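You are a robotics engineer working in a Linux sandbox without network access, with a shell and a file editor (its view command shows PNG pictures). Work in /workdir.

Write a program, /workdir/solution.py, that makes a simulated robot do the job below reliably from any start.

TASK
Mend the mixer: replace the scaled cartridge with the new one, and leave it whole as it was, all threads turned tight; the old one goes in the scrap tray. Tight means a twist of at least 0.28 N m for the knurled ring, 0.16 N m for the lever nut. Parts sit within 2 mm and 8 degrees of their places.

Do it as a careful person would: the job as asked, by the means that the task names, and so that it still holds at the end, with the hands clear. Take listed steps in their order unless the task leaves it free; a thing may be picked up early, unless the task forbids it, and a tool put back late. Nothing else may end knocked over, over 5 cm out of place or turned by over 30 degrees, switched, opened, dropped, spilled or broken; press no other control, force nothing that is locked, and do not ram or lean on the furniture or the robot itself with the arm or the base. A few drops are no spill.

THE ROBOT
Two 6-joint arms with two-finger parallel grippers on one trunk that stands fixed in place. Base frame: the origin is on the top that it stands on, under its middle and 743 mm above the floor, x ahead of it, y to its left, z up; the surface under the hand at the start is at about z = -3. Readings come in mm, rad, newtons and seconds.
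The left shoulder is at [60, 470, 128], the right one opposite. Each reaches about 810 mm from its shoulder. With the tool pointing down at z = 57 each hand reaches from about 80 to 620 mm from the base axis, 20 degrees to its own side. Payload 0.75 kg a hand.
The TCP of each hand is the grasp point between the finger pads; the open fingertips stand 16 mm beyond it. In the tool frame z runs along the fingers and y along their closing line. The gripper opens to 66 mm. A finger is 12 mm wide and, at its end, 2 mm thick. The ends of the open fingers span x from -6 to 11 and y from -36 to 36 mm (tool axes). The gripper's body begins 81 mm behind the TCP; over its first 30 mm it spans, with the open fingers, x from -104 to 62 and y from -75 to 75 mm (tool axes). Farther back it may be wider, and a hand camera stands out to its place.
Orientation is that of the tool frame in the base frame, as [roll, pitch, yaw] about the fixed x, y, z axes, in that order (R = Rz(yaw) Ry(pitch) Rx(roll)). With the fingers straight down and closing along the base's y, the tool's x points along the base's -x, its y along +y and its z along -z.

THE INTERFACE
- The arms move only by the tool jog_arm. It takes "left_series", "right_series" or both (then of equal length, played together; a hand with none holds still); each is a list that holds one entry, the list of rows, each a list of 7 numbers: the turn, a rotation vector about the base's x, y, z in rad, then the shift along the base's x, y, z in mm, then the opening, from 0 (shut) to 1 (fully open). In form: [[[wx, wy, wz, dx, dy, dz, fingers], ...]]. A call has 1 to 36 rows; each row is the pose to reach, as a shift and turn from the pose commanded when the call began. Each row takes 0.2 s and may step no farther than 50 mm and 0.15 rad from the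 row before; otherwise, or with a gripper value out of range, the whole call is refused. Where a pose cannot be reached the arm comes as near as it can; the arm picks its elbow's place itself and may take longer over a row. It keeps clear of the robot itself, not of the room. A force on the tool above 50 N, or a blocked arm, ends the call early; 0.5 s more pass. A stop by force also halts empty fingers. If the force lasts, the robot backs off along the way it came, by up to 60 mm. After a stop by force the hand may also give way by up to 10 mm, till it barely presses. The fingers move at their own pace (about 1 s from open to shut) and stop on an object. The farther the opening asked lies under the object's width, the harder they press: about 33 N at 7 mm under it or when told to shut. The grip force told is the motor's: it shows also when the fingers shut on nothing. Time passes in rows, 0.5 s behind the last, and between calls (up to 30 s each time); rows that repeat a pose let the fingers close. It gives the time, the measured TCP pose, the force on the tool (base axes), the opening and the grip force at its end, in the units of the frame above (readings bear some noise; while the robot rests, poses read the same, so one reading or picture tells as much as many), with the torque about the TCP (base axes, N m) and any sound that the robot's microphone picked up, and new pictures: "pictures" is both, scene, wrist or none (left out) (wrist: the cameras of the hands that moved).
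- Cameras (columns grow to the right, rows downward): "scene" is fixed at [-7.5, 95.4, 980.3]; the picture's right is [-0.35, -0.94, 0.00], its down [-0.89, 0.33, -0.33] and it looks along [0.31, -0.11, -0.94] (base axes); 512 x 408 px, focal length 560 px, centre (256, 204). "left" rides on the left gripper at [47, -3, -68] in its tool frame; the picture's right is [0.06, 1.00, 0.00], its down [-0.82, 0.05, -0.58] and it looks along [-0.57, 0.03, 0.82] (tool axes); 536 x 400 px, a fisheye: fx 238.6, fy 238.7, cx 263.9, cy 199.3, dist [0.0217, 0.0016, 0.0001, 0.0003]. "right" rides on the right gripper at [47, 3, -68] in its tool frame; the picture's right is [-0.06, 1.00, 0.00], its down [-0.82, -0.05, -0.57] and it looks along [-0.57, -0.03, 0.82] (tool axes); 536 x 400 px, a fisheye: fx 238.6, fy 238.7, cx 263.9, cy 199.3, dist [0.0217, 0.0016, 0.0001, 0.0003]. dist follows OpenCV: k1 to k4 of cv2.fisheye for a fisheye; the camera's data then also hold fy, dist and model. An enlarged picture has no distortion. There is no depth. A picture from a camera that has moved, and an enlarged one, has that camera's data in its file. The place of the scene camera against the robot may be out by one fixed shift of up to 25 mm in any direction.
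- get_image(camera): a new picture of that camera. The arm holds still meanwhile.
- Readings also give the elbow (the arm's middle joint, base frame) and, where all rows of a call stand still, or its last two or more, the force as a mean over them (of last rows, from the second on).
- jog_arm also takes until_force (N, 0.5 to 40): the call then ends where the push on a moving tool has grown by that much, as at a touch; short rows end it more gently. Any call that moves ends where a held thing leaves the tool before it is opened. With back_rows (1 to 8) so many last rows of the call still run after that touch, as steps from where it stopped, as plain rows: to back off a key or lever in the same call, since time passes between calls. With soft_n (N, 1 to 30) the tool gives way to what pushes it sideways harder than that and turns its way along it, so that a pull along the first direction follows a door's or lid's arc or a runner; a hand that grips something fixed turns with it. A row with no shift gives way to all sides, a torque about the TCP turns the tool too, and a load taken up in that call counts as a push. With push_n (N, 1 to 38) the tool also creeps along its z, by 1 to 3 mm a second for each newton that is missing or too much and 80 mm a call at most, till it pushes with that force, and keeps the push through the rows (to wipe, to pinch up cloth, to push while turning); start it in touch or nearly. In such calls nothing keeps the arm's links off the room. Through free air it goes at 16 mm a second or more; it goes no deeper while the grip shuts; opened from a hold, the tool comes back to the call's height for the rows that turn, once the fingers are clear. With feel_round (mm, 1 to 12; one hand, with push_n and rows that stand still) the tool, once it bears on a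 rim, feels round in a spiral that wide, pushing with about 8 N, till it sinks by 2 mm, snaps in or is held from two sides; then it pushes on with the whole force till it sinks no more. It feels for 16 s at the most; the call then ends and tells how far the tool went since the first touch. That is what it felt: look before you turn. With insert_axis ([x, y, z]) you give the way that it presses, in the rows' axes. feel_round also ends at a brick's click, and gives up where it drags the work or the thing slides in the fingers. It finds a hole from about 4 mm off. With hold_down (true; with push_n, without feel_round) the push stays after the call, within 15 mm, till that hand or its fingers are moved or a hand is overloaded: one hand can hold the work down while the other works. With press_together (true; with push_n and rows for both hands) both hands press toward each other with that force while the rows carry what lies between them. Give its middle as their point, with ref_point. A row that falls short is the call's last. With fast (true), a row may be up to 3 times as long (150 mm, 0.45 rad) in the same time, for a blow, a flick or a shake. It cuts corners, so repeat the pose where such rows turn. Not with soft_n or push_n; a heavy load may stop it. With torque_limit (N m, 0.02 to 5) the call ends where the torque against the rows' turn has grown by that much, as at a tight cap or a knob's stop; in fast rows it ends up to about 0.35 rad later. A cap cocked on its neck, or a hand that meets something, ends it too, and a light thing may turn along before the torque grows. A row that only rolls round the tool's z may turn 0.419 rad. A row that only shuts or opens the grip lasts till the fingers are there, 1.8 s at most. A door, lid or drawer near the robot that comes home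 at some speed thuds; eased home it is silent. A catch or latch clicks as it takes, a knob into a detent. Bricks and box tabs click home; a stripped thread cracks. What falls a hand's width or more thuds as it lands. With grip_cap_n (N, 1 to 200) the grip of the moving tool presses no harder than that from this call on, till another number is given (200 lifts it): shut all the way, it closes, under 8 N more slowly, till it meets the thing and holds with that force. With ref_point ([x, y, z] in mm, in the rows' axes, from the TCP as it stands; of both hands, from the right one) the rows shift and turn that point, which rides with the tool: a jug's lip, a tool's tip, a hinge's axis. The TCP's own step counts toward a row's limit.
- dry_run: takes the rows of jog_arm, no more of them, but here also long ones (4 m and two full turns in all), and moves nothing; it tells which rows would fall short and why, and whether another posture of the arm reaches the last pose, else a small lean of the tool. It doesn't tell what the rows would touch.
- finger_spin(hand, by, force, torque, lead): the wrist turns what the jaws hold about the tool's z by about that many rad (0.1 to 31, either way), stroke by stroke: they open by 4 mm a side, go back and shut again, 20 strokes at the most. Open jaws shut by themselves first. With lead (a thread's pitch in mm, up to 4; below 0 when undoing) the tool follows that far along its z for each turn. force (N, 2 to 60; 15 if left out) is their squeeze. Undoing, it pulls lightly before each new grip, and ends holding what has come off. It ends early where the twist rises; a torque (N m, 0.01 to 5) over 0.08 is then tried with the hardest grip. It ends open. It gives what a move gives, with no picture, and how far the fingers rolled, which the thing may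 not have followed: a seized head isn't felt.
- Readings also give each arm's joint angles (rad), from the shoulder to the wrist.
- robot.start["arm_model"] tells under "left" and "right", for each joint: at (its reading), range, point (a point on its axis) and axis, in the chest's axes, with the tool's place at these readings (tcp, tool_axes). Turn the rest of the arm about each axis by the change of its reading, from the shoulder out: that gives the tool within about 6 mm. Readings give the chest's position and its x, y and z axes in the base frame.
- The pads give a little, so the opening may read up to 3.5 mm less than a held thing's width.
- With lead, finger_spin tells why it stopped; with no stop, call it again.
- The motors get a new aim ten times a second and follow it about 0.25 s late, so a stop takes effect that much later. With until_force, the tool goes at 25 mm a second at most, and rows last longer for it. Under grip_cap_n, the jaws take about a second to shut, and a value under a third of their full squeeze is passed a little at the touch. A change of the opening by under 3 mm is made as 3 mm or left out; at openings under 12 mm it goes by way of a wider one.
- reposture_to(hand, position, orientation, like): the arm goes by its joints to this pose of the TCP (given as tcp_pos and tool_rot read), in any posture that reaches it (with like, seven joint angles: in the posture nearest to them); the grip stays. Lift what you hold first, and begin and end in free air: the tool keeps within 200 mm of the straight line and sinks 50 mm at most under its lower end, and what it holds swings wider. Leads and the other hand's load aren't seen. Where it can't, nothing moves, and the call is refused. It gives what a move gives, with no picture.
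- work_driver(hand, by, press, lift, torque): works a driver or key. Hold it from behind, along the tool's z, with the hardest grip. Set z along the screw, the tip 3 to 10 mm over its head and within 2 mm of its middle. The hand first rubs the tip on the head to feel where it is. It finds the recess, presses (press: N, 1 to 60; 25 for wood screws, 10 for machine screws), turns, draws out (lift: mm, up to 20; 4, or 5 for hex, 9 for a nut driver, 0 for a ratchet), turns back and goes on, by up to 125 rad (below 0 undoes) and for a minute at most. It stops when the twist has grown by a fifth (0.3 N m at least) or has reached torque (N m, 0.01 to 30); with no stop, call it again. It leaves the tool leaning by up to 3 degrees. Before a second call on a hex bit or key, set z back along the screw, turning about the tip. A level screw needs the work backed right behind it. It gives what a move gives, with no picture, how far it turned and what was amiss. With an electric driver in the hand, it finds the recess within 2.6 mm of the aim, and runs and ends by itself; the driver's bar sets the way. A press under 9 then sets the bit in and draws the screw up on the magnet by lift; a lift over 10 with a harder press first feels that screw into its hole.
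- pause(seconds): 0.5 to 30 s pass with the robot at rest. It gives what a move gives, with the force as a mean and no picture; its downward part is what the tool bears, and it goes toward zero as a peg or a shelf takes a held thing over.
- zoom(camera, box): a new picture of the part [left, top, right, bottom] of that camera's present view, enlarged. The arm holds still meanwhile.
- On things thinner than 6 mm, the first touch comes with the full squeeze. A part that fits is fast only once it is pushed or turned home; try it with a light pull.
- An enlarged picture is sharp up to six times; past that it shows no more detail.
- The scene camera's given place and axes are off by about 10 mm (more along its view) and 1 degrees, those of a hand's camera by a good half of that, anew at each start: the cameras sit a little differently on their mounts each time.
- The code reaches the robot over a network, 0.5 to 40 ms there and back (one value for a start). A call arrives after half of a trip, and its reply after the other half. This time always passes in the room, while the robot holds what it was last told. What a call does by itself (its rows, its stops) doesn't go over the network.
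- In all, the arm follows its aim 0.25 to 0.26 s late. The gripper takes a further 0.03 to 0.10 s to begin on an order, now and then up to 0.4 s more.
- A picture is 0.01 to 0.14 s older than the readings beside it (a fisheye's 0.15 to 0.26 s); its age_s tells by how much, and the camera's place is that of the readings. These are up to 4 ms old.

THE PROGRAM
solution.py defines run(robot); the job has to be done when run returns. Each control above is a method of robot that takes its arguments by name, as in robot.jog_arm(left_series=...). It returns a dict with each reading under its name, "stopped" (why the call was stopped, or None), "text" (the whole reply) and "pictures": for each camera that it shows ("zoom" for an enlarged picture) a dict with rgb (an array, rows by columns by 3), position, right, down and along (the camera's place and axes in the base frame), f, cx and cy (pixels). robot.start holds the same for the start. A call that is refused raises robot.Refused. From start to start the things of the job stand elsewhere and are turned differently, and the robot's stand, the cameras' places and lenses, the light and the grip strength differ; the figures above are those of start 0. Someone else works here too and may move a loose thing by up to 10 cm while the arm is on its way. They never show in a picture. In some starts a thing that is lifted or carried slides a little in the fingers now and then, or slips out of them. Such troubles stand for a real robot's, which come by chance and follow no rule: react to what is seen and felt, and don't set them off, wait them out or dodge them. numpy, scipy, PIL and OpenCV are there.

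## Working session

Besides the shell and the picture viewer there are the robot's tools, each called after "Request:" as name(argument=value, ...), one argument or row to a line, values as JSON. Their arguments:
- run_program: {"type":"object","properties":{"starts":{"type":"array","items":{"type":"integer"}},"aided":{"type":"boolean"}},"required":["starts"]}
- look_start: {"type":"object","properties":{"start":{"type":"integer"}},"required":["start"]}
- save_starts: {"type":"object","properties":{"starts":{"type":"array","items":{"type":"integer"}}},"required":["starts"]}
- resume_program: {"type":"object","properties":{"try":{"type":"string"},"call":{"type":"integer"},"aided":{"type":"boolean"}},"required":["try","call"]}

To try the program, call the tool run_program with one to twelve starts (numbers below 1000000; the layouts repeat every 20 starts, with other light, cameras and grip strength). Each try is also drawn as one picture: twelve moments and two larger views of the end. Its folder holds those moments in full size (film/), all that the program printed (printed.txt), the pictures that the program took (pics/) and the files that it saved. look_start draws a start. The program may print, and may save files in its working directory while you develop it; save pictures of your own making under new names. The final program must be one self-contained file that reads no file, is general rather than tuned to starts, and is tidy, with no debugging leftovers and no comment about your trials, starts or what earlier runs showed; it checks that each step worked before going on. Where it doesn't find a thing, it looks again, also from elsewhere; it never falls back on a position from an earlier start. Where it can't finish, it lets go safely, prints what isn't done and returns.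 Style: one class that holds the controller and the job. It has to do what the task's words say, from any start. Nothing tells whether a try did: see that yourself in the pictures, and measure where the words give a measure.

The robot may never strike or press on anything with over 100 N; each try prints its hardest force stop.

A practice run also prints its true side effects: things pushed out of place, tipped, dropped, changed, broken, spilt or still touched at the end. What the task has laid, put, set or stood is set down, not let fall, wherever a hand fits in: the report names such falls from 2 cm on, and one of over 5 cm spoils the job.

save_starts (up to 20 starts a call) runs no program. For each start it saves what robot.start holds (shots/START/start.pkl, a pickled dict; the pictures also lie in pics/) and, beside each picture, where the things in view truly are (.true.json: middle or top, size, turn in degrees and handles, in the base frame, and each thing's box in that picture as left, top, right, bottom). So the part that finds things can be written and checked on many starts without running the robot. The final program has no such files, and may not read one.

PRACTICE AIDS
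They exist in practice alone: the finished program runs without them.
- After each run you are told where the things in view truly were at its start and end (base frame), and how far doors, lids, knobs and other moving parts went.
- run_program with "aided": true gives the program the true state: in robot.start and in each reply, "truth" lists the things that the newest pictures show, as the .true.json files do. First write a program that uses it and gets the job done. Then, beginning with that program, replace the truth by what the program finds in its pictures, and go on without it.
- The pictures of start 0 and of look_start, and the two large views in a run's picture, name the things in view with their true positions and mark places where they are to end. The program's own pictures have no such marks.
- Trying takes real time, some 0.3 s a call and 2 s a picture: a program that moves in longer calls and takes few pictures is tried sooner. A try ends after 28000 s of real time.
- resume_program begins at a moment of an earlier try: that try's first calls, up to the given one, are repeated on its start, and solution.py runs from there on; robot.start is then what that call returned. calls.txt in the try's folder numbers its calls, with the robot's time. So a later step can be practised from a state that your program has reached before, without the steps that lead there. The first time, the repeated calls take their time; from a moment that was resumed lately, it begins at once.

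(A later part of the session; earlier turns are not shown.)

View /workdir/m.png

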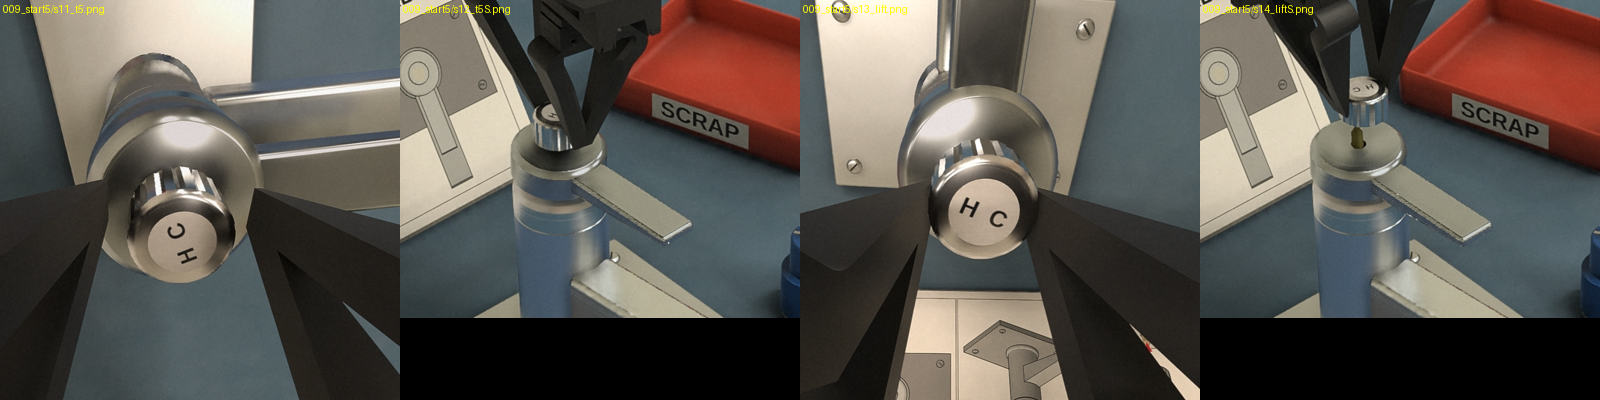

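```bash
cd /workdir && ls && cat build.sh && cat src/a_geom.py src/b_vis.py
```

```text
build.sh
dev
m.png
m1.png
m2.png
mont.py
pics
runs
shots
solution.py
src
start0
#!/bin/bash
cd /workdir; cat src/[a-z]_*.py > dev/mixer.py
"""Replace the cartridge of a mixer tap and put the tap together again.

Lengths are in mm, angles in rad. A pose is a 4 x 4 matrix.
"""
import cv2
import numpy as np
from scipy.optimize import least_squares
from scipy.spatial.transform import Rotation

X, Y, Z = np.eye(3)
DOWN = np.diag([-1.0, 1.0, -1.0])
JOINTS = [0, 1, 3, 4, 5, 6]
STICTION = np.array([2.5, 12.0, 4.0, 3.0, 3.0, 4.0]) * 1e-3
OPENING = 66.0
TIP = 16.0


# ---------------------------------------------------------------- geometry

def turn(w):
    return Rotation.from_rotvec(w).as_matrix()


def rotvec(rot):
    return Rotation.from_matrix(rot).as_rotvec()


def pose(rot=np.eye(3), at=(0, 0, 0)):
    m = np.eye(4)
    m[:3, :3], m[:3, 3] = rot, at
    return m


def inverse(m):
    return pose(m[:3, :3].T, -m[:3, :3].T @ m[:3, 3])


def apply(m, points):
    return np.asarray(points, float) @ m[:3, :3].T + m[:3, 3]


def nudge(m, x):
    """The pose turned by x[:3] (in 0.01 rad) and shifted by x[3:6], in its own axes."""
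    return m @ pose(turn(np.asarray(x[:3]) / 100), x[3:6])


def upright(at, yaw=0.0):
    return pose(turn(Z * yaw), at)


def pointing_down(at, yaw=0.0):
    return pose(turn(Z * yaw) @ DOWN, at)


def heading(m):
    """The yaw of a pose; it serves for upright things and for a tool that points down."""
    return np.arctan2(-m[0, 1], m[1, 1])


def wrap(angle, period=2 * np.pi):
    return (angle + period / 2) % period - period / 2


def unit(v):
    return v / (np.linalg.norm(v, axis=-1, keepdims=True) + 1e-12)


def orthonormal(columns):
    u, _, vt = np.linalg.svd(np.array(columns, float).T)
    return u @ vt


def forward(arm, q):
    """The tool's pose at these joint angles, and its Jacobian (shift, then turn)."""
    m, axes, points = pose(at=arm["chest"]), [], []
    for axis, point, rot in zip(arm["axes"], arm["points"], turn(arm["axes"] * (q - arm["at"])[:, None])):
        axes.append(m[:3, :3] @ axis)
        points.append(apply(m, point))
        m = m @ pose(rot, point - rot @ point)
    m = m @ arm["tool"]
    return m, np.hstack([np.cross(axes, m[:3, 3] - points), axes]).T


def difference(goal, now):
    return np.r_[goal[:3, 3] - now[:3, 3], rotvec(goal[:3, :3] @ now[:3, :3].T)]


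def joints_for(arm, goal, q):
    """The joint angles next to q that give this pose, and by how many mm they miss it."""
    weight = np.array([1, 1, 1, 200, 200, 200])
    for _ in range(40):
        now, jac = forward(arm, q)
        miss = difference(goal, now) * weight
        if np.linalg.norm(miss) < 1e-3:
            break
        jac = jac * weight[:, None]
        step = np.linalg.solve(jac.T @ jac + 4 * np.eye(6), jac.T @ miss)
        q = np.clip(q + step * min(1, 0.4 / (abs(step).max() + 1e-12)), *arm["range"].T)
    return q, np.linalg.norm(miss)


# ---------------------------------------------------------------- pictures

def project(pic, points):
    """Pixels of points given in the camera's axes."""
    x, y, z = np.moveaxis(np.asarray(points, float), -1, 0)
    if pic.get("model") == "fisheye":
        r = np.hypot(x, y) + 1e-9
        angle = np.arctan2(r, z)
        scale = angle * np.polyval([*pic["dist"][::-1], 1], angle ** 2) / r
    else:
        scale = 1 / np.maximum(z, 1e-3)
    return np.stack([pic["f"] * x * scale + pic["cx"], pic.get("fy", pic["f"]) * y * scale + pic["cy"]], -1)


def sight_lines(pic, pixels):
    """Directions, in the camera's axes, that these pixels look along."""
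    pixels = np.asarray(pixels, float)
    x = (pixels[..., 0] - pic["cx"]) / pic["f"]
    y = (pixels[..., 1] - pic["cy"]) / pic.get("fy", pic["f"])
    if pic.get("model") != "fisheye":
        return unit(np.stack([x, y, np.ones_like(x)], -1))
    angle = r = np.hypot(x, y) + 1e-9
    for _ in range(6):
        angle = r / np.polyval([*pic["dist"][::-1], 1], angle ** 2)
    return np.stack([x / r * np.sin(angle), y / r * np.sin(angle), np.cos(angle)], -1)


def given_pose(pic):
    return pose(orthonormal([pic["right"], pic["down"], pic["along"]]), pic["position"])


def sample(image, pixels):
    """The image at these pixels; NaN outside of it."""
    pixels = np.asarray(pixels, np.float32)
    flat = pixels.reshape(-1, 2) - 0.5
    padded = np.resize(flat, (-(-len(flat) // 1024), 1024, 2))
    values = cv2.remap(image, padded, None, cv2.INTER_LINEAR, borderValue=(np.nan,) * 4)
    return values.reshape(-1, *image.shape[2:])[:len(flat)].reshape(pixels.shape[:-1] + image.shape[2:])


def smooth(pic, sigma=0.8):
    return cv2.GaussianBlur(pic["rgb"].astype(np.float32), (0, 0), sigma)


def blueness(rgb):
    return (rgb[..., 2] - rgb[..., 0]) / (rgb[..., 2] + rgb[..., 0] + 12)


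def outline(pic, m, points, along, outward):
    """Pixels and outward pixel normals of edge points of a thing at pose m in the camera's axes."""
    pixels = project(pic, apply(m, points))
    tangent = project(pic, apply(m, points + 0.1 * along)) - pixels
    normal = unit(tangent[..., ::-1] * [-1, 1])
    side = ((project(pic, apply(m, points + 0.1 * outward)) - pixels) * normal).sum(-1)
    return pixels, normal * np.where(side < 0, -1, 1)[..., None]


def find_edges(image, pixels, normals, reach):
    """The steepest step on each normal, and its strength: a rise in a plain image, any in colour."""
    steps = np.arange(-reach - 0.5, reach + 0.6, 0.5)
    line = pixels[:, None] + normals[:, None] * steps[:, None]
    side = (normals[:, ::-1] * [-1, 1])[:, None]
    profile = np.mean([sample(image, line + k * side) for k in (-1.5, 0, 1.5)], 0)
    slope = profile[:, 2:] - profile[:, :-2]
    if slope.ndim == 3:
        slope = np.linalg.norm(slope, axis=2)
    seen = ~np.isnan(slope).any(1)
    slope = np.nan_to_num(slope)
    best = np.clip(slope.argmax(1), 1, slope.shape[1] - 2)
    before, peak, after = (slope[np.arange(len(slope)), best + k] for k in (-1, 0, 1))
    fine = np.clip(0.5 * (before - after) / np.minimum(before - 2 * peak + after, -1e-6), -1, 1)
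    return pixels + normals * (steps[best + 1] + 0.5 * fine)[:, None], peak * seen


def circle(radius, height, count=48):
    """Points, tangents and outward directions of a level circle round the z axis."""
    angle = np.arange(count) * 2 * np.pi / count
    outward = np.stack([np.cos(angle), np.sin(angle), 0 * angle], -1)
    return outward * radius + Z * height, np.cross(Z, outward), outward


def grid(span, step):
    """Level shifts within a square."""
    s = np.arange(-span, span + step / 2, step)
    return np.stack([*np.meshgrid(s, s), np.zeros((len(s), len(s)))], -1).reshape(-1, 3)


# ---------------------------------------------------------------- the fingers and the mixer

FINGER_OUTLINE = np.array([[12.05, 12, -6.9], [7.7, 1.55, 16], [7.7, 0, 16], [-2.42, 0, 16.2], [-15.64, 3.68, -20]])
PLATE = np.array([55.1, 80.1, 8.4])
DISC_RADIUS, DISC_HEIGHT = 7.4, 161.8


def finger_outline(gap):
    """Points, tangents and outward directions of both fingers' silhouettes, in the tool's axes."""
    points, along, outward = [], [], []
    corners = FINGER_OUTLINE + Y * (gap / 2 - 0.07)
    for i, count, out in ((0, 14, X + Y), (2, 8, -Y), (3, 16, -Y)):
        share = np.linspace(0, 1, count + 2)[1:-1, None]
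        for mirror in ([1, 1, 1], [1, -1, 1]):
            points.append((corners[i] + (corners[i + 1] - corners[i]) * share) * mirror)
            along.append(np.tile(unit(corners[i + 1] - corners[i]) * mirror, (count, 1)))
            outward.append(np.tile(out * mirror, (count, 1)))
    return np.vstack(points), np.vstack(along), np.vstack(outward)


def fit_mount(shots, given):
    """The camera's pose on the tool, from (picture, finger gap) pairs, and the share of edges that agree."""
    grays = [np.log(smooth(pic).mean(2) + 10) for pic, _ in shots]
    shifts = np.concatenate([grid(12, 1.0) + Z * z for z in np.arange(-14, 14.1, 1.5)]) @ given[:3, :3].T
    score = 0
    for (pic, gap), gray in zip(shots, grays):
        points, along, outward = (a[::2] for a in finger_outline(gap))
        normals = outline(pic, inverse(given), points, along, outward)[1]
        pixels = project(pic, apply(inverse(given), points - shifts[:, None]))
        soft = cv2.GaussianBlur(gray, (0, 0), 3)
        rise = sample(soft, pixels + 6 * normals) - sample(soft, pixels - 6 * normals)
        score = score + np.clip(np.nan_to_num(rise), -0.7, 0.7).sum(1)
    x = np.r_[0, 0, 0, shifts[score.argmax()] @ given[:3, :3]]
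    for reach in (12, 6, 3):
        found = []
        for (pic, gap), gray in zip(shots, grays):
            points, along, outward = finger_outline(gap)
            pixels, normals = outline(pic, inverse(nudge(given, x)), points, along, outward)
            edges, strength = find_edges(gray, pixels, normals, reach)
            edges = find_edges(np.exp(gray), edges, normals, 2)[0]
            found.append((pic, *(a[strength > 0.04] for a in (points, edges, normals))))

        def misses(x):
            m = inverse(nudge(given, x))
            return np.concatenate([((project(pic, apply(m, p)) - e) * n).sum(1) for pic, p, e, n in found]
                                  + [x[:3] / 3, x[3:] / 30])
        fit = least_squares(misses, x, loss="soft_l1", f_scale=reach / 6)
        x = fit.x
    return nudge(given, x), (abs(fit.fun[:-6]) < 1).sum() / (len(points) * len(shots))


def plate_outline(eye, count=28):
    """Points, tangents and outward directions of the base plate's rim that the mixer does not hide."""
    points, outward = [], []
    for out in (X, -X, Y, -Y):
        half, side = abs(out) @ PLATE, np.cross(Z, out)
        slant = unit(np.array([half - 1 - eye @ out, eye[2] - PLATE[2]]))
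        height = PLATE[2] - 1 if slant[0] > 0 else 1
        length = np.linspace(-1, 1, count)[:, None] * (abs(side) @ PLATE - 4)
        points.append(out * (half - 1 + slant[1]) + Z * (height + slant[0]) + side * length)
        outward.append(np.tile(out, (count, 1)))
    points, outward = np.vstack(points), np.vstack(outward)
    x, y, z = np.moveaxis(points + (eye - points) * np.linspace(0, 150 / eye[2], 30)[:, None, None], -1, 0)
    seen = ~((np.hypot(x, y) < 27) | ((x < 0) & (x > -130) & (abs(y) < 16) & (z > 40))).any(0)
    return points[seen], np.cross(Z, outward[seen]), outward[seen]


def plate_edges(pic, m, reach):
    points, along, outward = plate_outline(inverse(m)[:3, 3])
    pixels, normals = outline(pic, m, points, along, outward)
    scale = pic["f"] / np.linalg.norm(m[:3, 3])
    edges, strength = find_edges(blueness(smooth(pic)), pixels, normals, max(2, reach * scale))
    good = strength > max(0.008, 0.3 * np.percentile(strength, 70))
    return points[good], edges[good], normals[good] / scale


def search_plate(pic, m, span):
    """The plate's pose, shifted and turned in its own plane to where its rim shows best."""
    points, _, outward = plate_outline(inverse(m)[:3, 3], 14)
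    blue = blueness(smooth(pic, 1.2 * pic["f"] / np.linalg.norm(m[:3, 3])))
    shifts, best = grid(span, 1.5), (-np.inf, m)
    for yaw in np.radians(np.linspace(-1, 1, 7) * span / 4):
        for lift in np.linspace(-1, 1, 3) * span / 3:
            trial = m @ upright(Z * lift, yaw)
            outer, inner = (sample(blue, project(pic, apply(trial, points + k * outward + shifts[:, None])))
                            for k in (2.5, -2.5))
            score = np.clip(np.nan_to_num(outer - inner), -0.12, 0.12).sum(1)
            if score.max() > best[0]:
                best = score.max(), trial @ pose(at=shifts[score.argmax()])
    return best[1]


def search_circle(pic, m, radius, height, span):
    """The level shift and the scale at which a circle lies best on edges, and how well (0 to 1)."""
    gray = smooth(pic, 1.0).mean(2)
    slope = np.dstack([cv2.Sobel(gray, -1, 1, 0), cv2.Sobel(gray, -1, 0, 1)]) / 8
    shifts, best = grid(span, 0.3), (-1, None, None)
    for scale in (0.92, 0.96, 1, 1.04, 1.08):
        points, along, outward = circle(radius * scale, height, 32)
        normals = outline(pic, m, points, along, outward)[1]
        g = sample(slope, project(pic, apply(m, points + shifts[:, None])))
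        score = np.nan_to_num((g * normals).sum(-1) ** 2 / ((g * g).sum(-1) + 4)).mean(1)
        if score.max() > best[0]:
            best = score.max(), shifts[score.argmax()], scale
    return best


def fit_mixer(pic, m, span):
    """The whole mixer's pose in the camera's axes, from its plate and the disc on its nut, or None."""
    m = search_plate(pic, m, span)
    score, shift, scale = search_circle(pic, m, DISC_RADIUS, DISC_HEIGHT, min(span, 14))
    if score < 0.7:
        return None
    points, along, outward = circle(DISC_RADIUS * scale, DISC_HEIGHT)
    pixels, normals = outline(pic, m, points + shift, along, outward)
    disc = (circle(DISC_RADIUS, DISC_HEIGHT)[0], find_edges(smooth(pic), pixels, normals, 3)[0],
            normals * np.linalg.norm(m[:3, 3]) / pic["f"])
    for reach in (5, 2.5, 1.5):
        points, edges, normals = (np.vstack(a) for a in zip(plate_edges(pic, m, reach), disc))
        fit = least_squares(lambda x: ((project(pic, apply(nudge(m, x), points)) - edges) * normals).sum(1),
                            np.zeros(6), loss="soft_l1" if reach > 3 else "cauchy", f_scale=reach / 6)
        m = nudge(m, fit.x)
    return m if (abs(fit.fun[:-48]) < 0.5).sum() > 40 else None


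def fit_plate(pic, m, span):
    """The plate's pose in the camera's axes, with the tilt of m kept, or None."""
    m = search_plate(pic, m, span)
    for reach in (3, 1.5):
        points, edges, normals = plate_edges(pic, m, reach)
        if len(points) < 20:
            return None
        fit = least_squares(lambda x: np.r_[((project(pic, apply(nudge(m, np.r_[0, 0, x]), points)) - edges)
                                             * normals).sum(1), x / 30], np.zeros(4), loss="cauchy", f_scale=reach / 6)
        m = nudge(m, np.r_[0, 0, fit.x])
    agreeing = fit.jac[:-4][abs(fit.fun[:-4]) < 0.5]
    spread = np.diag(np.linalg.inv(agreeing.T @ agreeing + 1e-6 * np.eye(4)))
    return m if len(agreeing) > 20 and spread[1:3].max() < 1.0 else None
```

```bash
cd /workdir && cat src/c_ctl.py && cat dev/harness.py && cat solution.py && cat mont.py && ls runs
```

```text
# ---------------------------------------------------------------- the job

class MixerRepair:
    """Controls both arms and carries out the repair."""

    def __init__(self, robot):
        self.robot = robot
        self.now = robot.start
        self.lens, self.arm, self.given_mount, self.mount = {}, {}, {}, {}
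        self.offset, self.drift, self.lag, self.opening = {}, {}, {}, {}
        for hand in ("left", "right"):
            model = robot.start["arm_model"][hand]
            self.arm[hand] = {
                "chest": np.array(robot.start["chest position"]),
                "at": np.array(model["at"])[JOINTS], "range": np.array(model["range"])[JOINTS],
                "axes": unit(np.array(model["axis"])[JOINTS]), "points": np.array(model["point"])[JOINTS],
                "tool": pose(orthonormal(model["tool_axes"]), model["tcp"])}
            self.lens[hand] = robot.start["pictures"][hand]
            self.given_mount[hand] = inverse(self.read_tool(hand)) @ given_pose(self.lens[hand])
            self.mount[hand] = self.given_mount[hand]
            self.offset[hand], self.lag[hand], self.drift[hand] = np.zeros(6), np.zeros(6), np.zeros(3)
            self.opening[hand] = 1.0
        self.mixer = None

    # ------------------------------------------------------------ where the tool is

    def read_tool(self, hand):
        return pose(Rotation.from_euler("xyz", self.now[hand + "_tool_rot"]).as_matrix(), self.now[hand + "_tcp_pos"])

    def joints(self, hand, read=None):
        """The motors' angles, taken from the read pose, which has more digits."""
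        read = self.read_tool(hand) if read is None else read
        return joints_for(self.arm[hand], read, np.array(self.now[hand + "_joint angles"])[JOINTS])[0]

    def tool(self, hand, read=None):
        """The tool's true pose."""
        return pose(at=self.drift[hand]) @ forward(self.arm[hand], self.joints(hand, read) + self.offset[hand])[0]

    def gap(self, hand):
        return self.now[hand + "_finger_gap"]

    def solve(self, hand, goal):
        """The motors' angles for a true pose, and by how many mm they miss it."""
        arm, q = self.arm[hand], self.joints(hand) + self.offset[hand]
        now = self.tool(hand)
        bearing = [np.arctan2(*(m[:3, 3] - arm["points"][0])[1::-1]) for m in (now, goal)]
        swing = wrap(bearing[1] - bearing[0])
        q[0] += swing * arm["axes"][0, 2]
        roll = (wrap(heading(goal) - heading(now)) - swing) * np.sign(arm["axes"][5, 2])
        q[5] = wrap(q[5] + roll)
        q, miss = joints_for(arm, pose(at=-self.drift[hand]) @ goal, q)
        return q - self.offset[hand], miss

    # ------------------------------------------------------------ moving

    def jog(self, hand, rows, **options):
        """Play rows of a turn and a shift, and keep track of how far each joint trails its command."""
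        before = self.joints(hand)
        rows = [[*map(float, row), self.opening[hand]] for row in rows]
        self.now = self.robot.jog_arm(**{hand + "_series": [rows]}, **options)
        return self.joints(hand) - before

    def move_joints(self, hand, step, speed=30.0, **options):
        """Change the command by these joint angles, on a straight line for the tool."""
        arm, q = self.arm[hand], self.joints(hand) + self.lag[hand]
        start, end = forward(arm, q)[0], forward(arm, q + step)[0]
        shift = end[:3, 3] - start[:3, 3]
        roll = step[0] * arm["axes"][0, 2] + step[5] * np.sign(arm["axes"][5, 2])
        roll += wrap(heading(end) - heading(start) - roll)
        lean = rotvec(turn(-Z * roll) @ end[:3, :3] @ start[:3, :3].T)
        count = int(np.ceil(max(np.linalg.norm(shift) / speed, (abs(roll) + np.linalg.norm(lean)) / 0.11, 1e-6)))
        share = np.linspace(0, 1, count + 1)
        share = share - 0.3 * np.sin(2 * np.pi * share) / (2 * np.pi)
        path = [pose(turn(Z * roll * s) @ turn(lean * s), shift * s) for s in share]
        moved = np.zeros(6)
        for first in range(0, count, 20):
            rows = [np.roll(difference(m, path[first]), 3) for m in path[first + 1:first + 21]]
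            moved += self.jog(hand, rows, **options)
            if self.now["stopped"]:
                break
        trailing = np.where(abs(moved) > 2 * STICTION, np.sign(moved) * STICTION, self.lag[hand] + step - moved)
        self.lag[hand] = np.clip(trailing, -STICTION, STICTION)

    def move(self, hand, goal, speed=30.0, **options):
        """Go straight to a true pose, with an allowance for the joints' friction."""
        step = self.solve(hand, goal)[0] - self.joints(hand)
        allowance = np.where(abs(step) > STICTION / 4, np.sign(step) * STICTION - self.lag[hand], 0)
        self.move_joints(hand, step + allowance, speed, **options)

    def settle(self, hand, goal, within=0.7, height=1.0, point=Z * TIP, tries=14):
        """Correct the tool till a point that rides with it is at its goal; the sticky shoulder is spared."""
        for _ in range(tries):
            now = self.tool(hand)
            arm = now[:3, :3] @ point
            miss = np.r_[apply(goal, point) - apply(now, point), difference(goal, now)[3:]]
            lean = np.linalg.norm(miss[3:5])
            if np.linalg.norm(miss[:2]) < within and abs(miss[2]) < height and lean < 0.014 and abs(miss[5]) < 0.014:
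                return True
            step = self.solve(hand, goal)[0] - self.joints(hand)
            jac = forward(self.arm[hand], self.joints(hand))[1]
            jac[:3] += np.cross(jac[3:].T, arm).T
            if abs(step[1]) < 0.007:
                weight = np.array([1, 1, 0.5, 20, 20, 20])
                step = np.insert(np.linalg.lstsq(np.delete(jac, 1, 1) * weight[:, None], miss * weight, rcond=None)[0], 1, 0)
            matters = abs(step) * np.maximum(np.linalg.norm(jac[:3], axis=0), 40) > within / 3
            allowance = (np.sign(step) * STICTION - self.lag[hand]) * [0.3, 0.7, 0.3, 0.2, 0.2, 0.2]
            self.move_joints(hand, 0.85 * step + allowance * matters)
        return False

    def fingers(self, hand, gap, **options):
        self.opening[hand] = float(np.clip(gap / OPENING, 0, 1))
        self.jog(hand, [np.zeros(6)] * 2, **options)

    # ------------------------------------------------------------ looking

    def with_pose(self, hand, pic):
        """The picture with its camera's true pose, and the motors' angles when it was taken."""
        read = given_pose(pic) @ inverse(self.given_mount[hand])
        return dict(pic, pose=self.tool(hand, read) @ self.mount[hand], joints=self.joints(hand, read))

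    def wide(self, hand):
        return self.with_pose(hand, self.robot.get_image(camera=hand)["pictures"][hand])

    def close_up(self, hand, points, margin=6):
        """An enlarged picture that holds these points."""
        pixels = project(self.lens[hand], apply(inverse(self.tool(hand) @ self.mount[hand]), points))
        size = np.array(self.lens[hand]["rgb"].shape[1::-1])
        low = np.clip(pixels.min(0) - margin, 0, size - 20)
        high = np.clip(pixels.max(0) + margin, low + 20, size)
        box = [int(v) for v in (*low, *high)]
        return self.with_pose(hand, self.robot.zoom(camera=hand, box=box)["pictures"]["zoom"])

    def rest(self):
        self.now = self.robot.pause(seconds=0.5)

    # ------------------------------------------------------------ calibration

    def calibrate_camera(self, hand):
        """Find how the camera sits on the hand from the outline of the fingers."""
        shots = []
        for gap in (24, 54):
            self.fingers(hand, gap)
            self.rest()
            shots.append((self.close_up(hand, apply(self.tool(hand), finger_outline(gap)[0]), 18), self.gap(hand)))
        self.fingers(hand, OPENING)
        mount, share = fit_mount(shots, self.given_mount[hand])
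        if share > 0.5:
            self.mount[hand] = mount
        return share > 0.5

    def plate_corners(self):
        return apply(self.mixer, [[x * PLATE[0], y * PLATE[1], PLATE[2]] for x in (-1, 1) for y in (-1, 1)])

    def fit_arm(self, hand, views, mount):
        """Fit the joints' offsets, the camera's mount and the mixer's place to views of the mixer."""
        marks = np.array([[0, 0, 0], [0, 0, DISC_HEIGHT], [0, 80, 0]])
        tips = apply(inverse(mount), [[0, -30, TIP], [0, 30, TIP]])

        def misses(x):
            camera, mixer = nudge(mount, x[6:12]), nudge(self.mixer, np.r_[0, 0, x[12:]])
            seen = [apply(forward(self.arm[hand], q + x[:6] / 100)[0] @ camera @ m, marks) - apply(mixer, marks)
                    for q, m in views]
            return np.r_[np.ravel(seen), x[:6] / 6, x[6:9] / 0.6, np.ravel(apply(camera, tips) - apply(mount, tips)) * 3]
        x = least_squares(misses, np.r_[self.offset[hand] * 100, np.zeros(10)], loss="soft_l1", f_scale=0.5).x
        self.offset[hand], self.mount[hand] = x[:6] / 100, nudge(mount, x[6:12])
        self.mixer = nudge(self.mixer, np.r_[0, 0, x[12:]])

    def calibrate_arm(self, hand):
        """Look at the mixer from several poses, to learn how the arm's readings err."""
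        views, mount = [], self.mount[hand]
        for x, y, z, yaw in ((0, 0, 245, 0), (0, 0, 215, 0), (0, 0, 215, -1.6), (-10, 0, 215, -3.1), (-40, 20, 250, -2.6),
                             (30, 60, 260, 0.5), (50, -20, 225, 0), (0, -45, 225, -0.5), (0, 0, 200, 0)):
            self.move(hand, self.mixer @ pointing_down([x, y, z], yaw))
            self.rest()
            span = 8 if len(views) > 1 else 30
            pic = self.close_up(hand, np.vstack([self.plate_corners(), apply(self.mixer, circle(14, DISC_HEIGHT)[0])]), span)
            seen = fit_mixer(pic, inverse(pic["pose"]) @ self.mixer, span)
            if seen is not None:
                views.append((pic["joints"], seen))
                self.fit_arm(hand, views, mount)
        return len(views) >= 4

    def check_drift(self, hand):
        """Take out what error is left at this pose, by the plate's rim."""
        self.rest()
        pic = self.close_up(hand, self.plate_corners(), 8)
        seen = fit_plate(pic, inverse(pic["pose"]) @ self.mixer, 4.5)
        if seen is not None:
            self.drift[hand] = self.drift[hand] + self.mixer[:3, 3] - (pic["pose"] @ seen)[:3, 3]
        return seen is not None
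"""Development wrapper: logs calls, keeps checkpoints and pictures."""
import sys,pickle,time,traceback,copy,os
import mixer
from mixer import *
np.set_printoptions(precision=2,suppress=True,linewidth=220)
LOG=open('log.txt','w')
def log(*a): print(*a,file=LOG,flush=True)
class Spy:
    def __init__(s,robot,n=0): s._r=robot;s.start=robot.start;s.Refused=robot.Refused;s.n=n;s.truth={};s.hist=[];s._t(robot.start)
    def _t(s,r):
        for t in r.get('truth') or []:
            if 'centre' in t: s.truth[t['name']]=t
    def __getattr__(s,name):
        f=getattr(s._r,name)
        def g(**k):
            s.n+=1
            r=f(**k);s._t(r)
            s.hist.append((s.n,name,k,{a:b for a,b in r.items() if a!='pictures'}))
            if name not in('jog_arm','zoom','pause','get_image') or r.get('stopped') or any(o in k for o in('push_n','until_force','torque_limit','soft_n')):
                extra=[l for l in r['text'].split('\n') if not l.startswith(('left_','right_','chest','time_s','left joints','right joints','truth'))]
                log(f'  [{s.n}]',name,{a:b for a,b in k.items() if 'series' not in a},'stopped:',r.get('stopped'),'|',' / '.join(extra)[:400])
            return r
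        return g
def state(job): return {k:copy.deepcopy(v) for k,v in job.__dict__.items() if k not in('robot','now') and not callable(v)}
def checkpoint(job,name):
    pickle.dump((job.robot.n,state(job),{a:b for a,b in job.now.items() if a!='pictures'}),open(f'cp_{name}.pkl','wb'));log('== checkpoint',name,'call',job.robot.n,'t',job.now['time_s'])
def restore(robot,path,cls=None):
    n,st,now=pickle.load(open(path,'rb'));cls=cls or MixerRepair
    job=cls.__new__(cls);job.__dict__.update(st);job.robot=Spy(robot,n);job.now=robot.start if 'left_tcp_pos' in robot.start else now
    return job
def rel(job,h='left'):
    m=inverse(job.mixer)@job.tool(h);w=rotvec(m[:3,:3]@(turn(Z*heading(m))@DOWN).T)
    return f"tip {apply(m,Z*TIP).round(1)} tilt {np.degrees(w[:2]).round(1)} yaw {np.degrees(heading(m)):.1f} gap {job.gap(h)} grip {job.now[h+'_grip_force']} F {job.now[h+'_ft_force']} Tz {job.now[h+'_torque'][2]}"
SHOTS=[]
def keep(pic,tag,**k):
    SHOTS.append(dict(tag=tag,pic=pic,**k));pickle.dump(SHOTS,open('shots.pkl','wb'))
    cv2.imwrite(f's{len(SHOTS):02d}_{tag}.png',pic['rgb'][...,::-1])
def scene_zoom(job,P,tag,margin=4):
    sc=job.__dict__.get('scene') or job.robot.start['pictures']['scene']
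    uv=project(sc,apply(inverse(given_pose(sc)),P));lo=uv.min(0)-margin;hi=uv.max(0)+margin
    keep(job.robot.zoom(camera='scene',box=[int(v) for v in(*np.maximum(lo,0),*np.minimum(hi,[512,408]))])['pictures']['zoom'],tag)
def tr(job,name):
    t=job.robot.truth.get(name)
    if not t: return f'{name}: -'
    c=apply(inverse(job.robot.W),t['centre']) if isinstance(job.robot.__dict__.get('W'),np.ndarray) else np.array(t['centre'])
    return f"{name}: {c.round(0)} yaw {t['yaw']} tilt {t['tilt']} z {t['foot_top_z']} size {t['size']}"
import sys; sys.path.insert(0,'/workdir/dev')
from harness import *
def run(robot):
    job=restore(robot,'/workdir/runs/008_start5/cp_nut.pkl');h='left';R=job.robot
    def at(z,yaw=0): return job.mixer@pointing_down([0,0,z+TIP],yaw)
    top=apply(job.mixer,[[x,y,z] for x in(-35,35) for y in(-35,35) for z in(90,200)])
    def look(tag):
        keep(job.close_up(h,apply(job.tool(h),[[x,y,z] for x in(-25,25) for y in(-30,30) for z in(0,40)])),tag);scene_zoom(job,top,tag+'S')
    def roll(a,rise=0,**k):
        n=int(np.ceil(abs(a)/0.4));ax=-job.read_tool(h)[:3,2]
        job.jog(h,[np.r_[ax*a*(i+1)/n,Z*rise*(i+1)/n] for i in range(n)],**k)
    roll(-3.6);log('back',rel(job),job.now['time_s'])
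    z=150
    for i in range(6):
        job.settle(h,at(z,-3.6));log('set',rel(job))
        job.fingers(h,0,grip_cap_n=200);log('grip',rel(job),job.now['time_s'])
        roll(0.3,0);log('first',rel(job))
        roll(4.7,0.8);log('turned',rel(job),job.now['time_s'])
        job.fingers(h,34);look(f't{i}');log(tr(job,'lever nut'),tr(job,'mixer lever'))
        roll(-5);log('back',rel(job),job.now['time_s']);z+=.7
    job.settle(h,at(z,-3.6));job.fingers(h,0);roll(3.6)
    job.move(h,at(z+25),speed=6);log('lift',rel(job));look('lift');log(tr(job,'lever nut'),tr(job,'mixer lever'))
    checkpoint(job,'nutoff')
import sys
from PIL import Image, ImageDraw
def mont(files,out,cols=3,size=None,rot=False):
    ims=[Image.open(f).convert('RGB') for f in files]
    if rot: ims=[i.rotate(180) for i in ims]
    if size: ims=[i.resize((size,int(size*i.height/i.width))) for i in ims]
    w=max(i.width for i in ims);h=max(i.height for i in ims)
    rows=(len(ims)+cols-1)//cols
    W=Image.new('RGB',(w*cols,h*rows))
    d=ImageDraw.Draw(W)
    for k,i in enumerate(ims):
        W.paste(i,(w*(k%cols),h*(k//cols)))
        d.text((w*(k%cols)+3,h*(k//cols)+3),files[k].replace('runs/','').replace('/pics',''),fill=(255,255,0))
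    W.save(out)
if __name__=='__main__':
    import argparse
    p=argparse.ArgumentParser();p.add_argument('files',nargs='+');p.add_argument('-o',default='m.png');p.add_argument('-c',type=int,default=3);p.add_argument('-s',type=int);p.add_argument('-r',action='store_true')
    a=p.parse_args();mont(a.files,a.o,a.c,a.s,a.r)
002_start0
003_start0
004_start0
004_start6
005_start0
005_start1
005_start5
006_start5
006_start6
007_start5
008_start5
009_start5
```

```bash
cd /workdir && ls runs/009_start5 runs/009_start5/film shots/5 shots/5/pics; cat runs/009_start5/log.txt | tail -12; cat shots/5/pics/*scene.true.json | head -c 3500; python3 mont.py shots/5/pics/000_scene.png shots/5/pics/000_left.png runs/009_start5/s13_lift.png runs/009_start5/s14_liftS.png -c 2
```

```text
runs/009_start5:
calls.txt
cp_nutoff.pkl
film
film.png
log.txt
pics
printed.txt
s01_t0.png
s02_t0S.png
s03_t1.png
s04_t1S.png
s05_t2.png
s06_t2S.png
s07_t3.png
s08_t3S.png
s09_t4.png
s10_t4S.png
s11_t5.png
s12_t5S.png
s13_lift.png
s14_liftS.png
shots.pkl
solution.py

runs/009_start5/film:
00_39s.png
01_46s.png
02_58s.png
03_63s.png
04_74s.png
05_80s.png
06_90s.png
07_96s.png
08_111s.png
09_117s.png
10_132s.png
11_133s.png

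shots/5:
pics
start.pkl

shots/5/pics:
000_left.json
000_left.png
000_left.true.json
000_right.json
000_right.png
000_right.true.json
000_scene.json
000_scene.png
000_scene.true.json
turned tip [  0.1  -0.3 154.4] tilt [0.5 2. ] yaw 79.9 gap 22.8 grip 30.5 F [5.8, -8.1, 2.5] Tz 0.0 110.8
lever nut: [321.  79. 157.] yaw 14.0 tilt 0 z [149.0, 164.0] size [24.0, 24.0, 15.0] mixer lever: [288.  76. 137.] yaw -85.0 tilt 5 z [121.0, 153.0] size [48.0, 113.0, 22.0]
back tip [  1.2   0.3 154.2] tilt [2.6 0.9] yaw 154.4 gap 33.8 grip 0.0 F [6.5, -9.9, 2.9] Tz 0.01 115.0
set tip [ -0.5  -0.4 154.1] tilt [-0.3 -0.1] yaw 153.6 gap 33.8 grip 0.1 F [5.2, -7.7, 1.9] Tz -0.01
grip tip [ -0.1  -0.2 152.6] tilt [-0.3 -0.3] yaw 153.5 gap 22.9 grip 31.2 F [6.5, -7.8, 1.7] Tz -0.02 119.0
first tip [  0.1   0.1 152.6] tilt [-0.2 -0.5] yaw 170.4 gap 22.9 grip 31.3 F [4.7, -7.9, 1.6] Tz 0.01
turned tip [ -0.3  -0.3 152.6] tilt [0.6 2. ] yaw 77.3 gap 23.2 grip 31.2 F [4.6, -5.8, 1.0] Tz -0.39 122.7
lever nut: [321.  79. 157.] yaw -69.0 tilt 0 z [149.0, 164.0] size [24.0, 24.0, 15.0] mixer lever: [288.  76. 137.] yaw -85.0 tilt 5 z [121.0, 153.0] size [48.0, 113.0, 22.0]
back tip [  1.2   0.3 152.1] tilt [2.9 1.1] yaw 154.3 gap 34.1 grip 0.0 F [6.1, -9.2, 2.7] Tz 0.02 126.9
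lift tip [  2.2  -1.1 169.6] tilt [1.  0.4] yaw 0.4 gap 22.8 grip 31.5 F [1.0, -2.4, -2.1] Tz -0.04
lever nut: [317.  77. 172.] yaw 76.0 tilt 1 z [164.0, 180.0] size [24.0, 24.0, 15.0] mixer lever: [288.  77. 137.] yaw -85.0 tilt 5 z [121.0, 153.0] size [48.0, 113.0, 22.0]
== checkpoint nutoff call 128 t 133.1
{"time_s": 0.0, "things": [{"name": "new cartridge", "centre": [273.0, -53.0, 42.0], "size": [35.0, 35.0, 87.0], "yaw": -56.0, "tilt": 0, "foot_top_z": [-1.0, 85.0], "box": [288, 257, 308, 302]}, {"name": "mixer lever", "centre": [288.0, 76.0, 139.0], "size": [48.0, 113.0, 22.0], "yaw": -85.0, "tilt": 1, "foot_top_z": [127.0, 151.0], "box": [205, 238, 261, 273]}, {"name": "dome cover", "centre": [321.0, 79.0, 117.0], "size": [48.0, 48.0, 21.0], "yaw": -85.0, "tilt": 0, "foot_top_z": [107.0, 128.0], "box": [206, 256, 235, 272]}, {"name": "lever nut", "centre": [321.0, 79.0, 153.0], "size": [24.0, 24.0, 15.0], "yaw": 29.0, "tilt": 0, "foot_top_z": [146.0, 160.0], "box": [212, 233, 227, 248]}, {"name": "scrap tray", "top": [459.0, -159.0, 3.0], "size": [154.0, 114.0], "yaw": -158.0}, {"name": "leaflet", "centre": [547.0, 210.0, 131.0], "size": [420.0, 193.0, 265.0], "yaw": -84.0, "tilt": 0, "foot_top_z": [-1.0, 264.0], "box": [0, 122, 211, 354]}, {"name": "scrap tray", "centre": [459.0, -159.0, 14.0], "size": [160.0, 120.0, 30.0], "yaw": -158.0, "tilt": 0, "foot_top_z": [-1.0, 29.0], "box": [232, 196, 323, 253]}]}
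```

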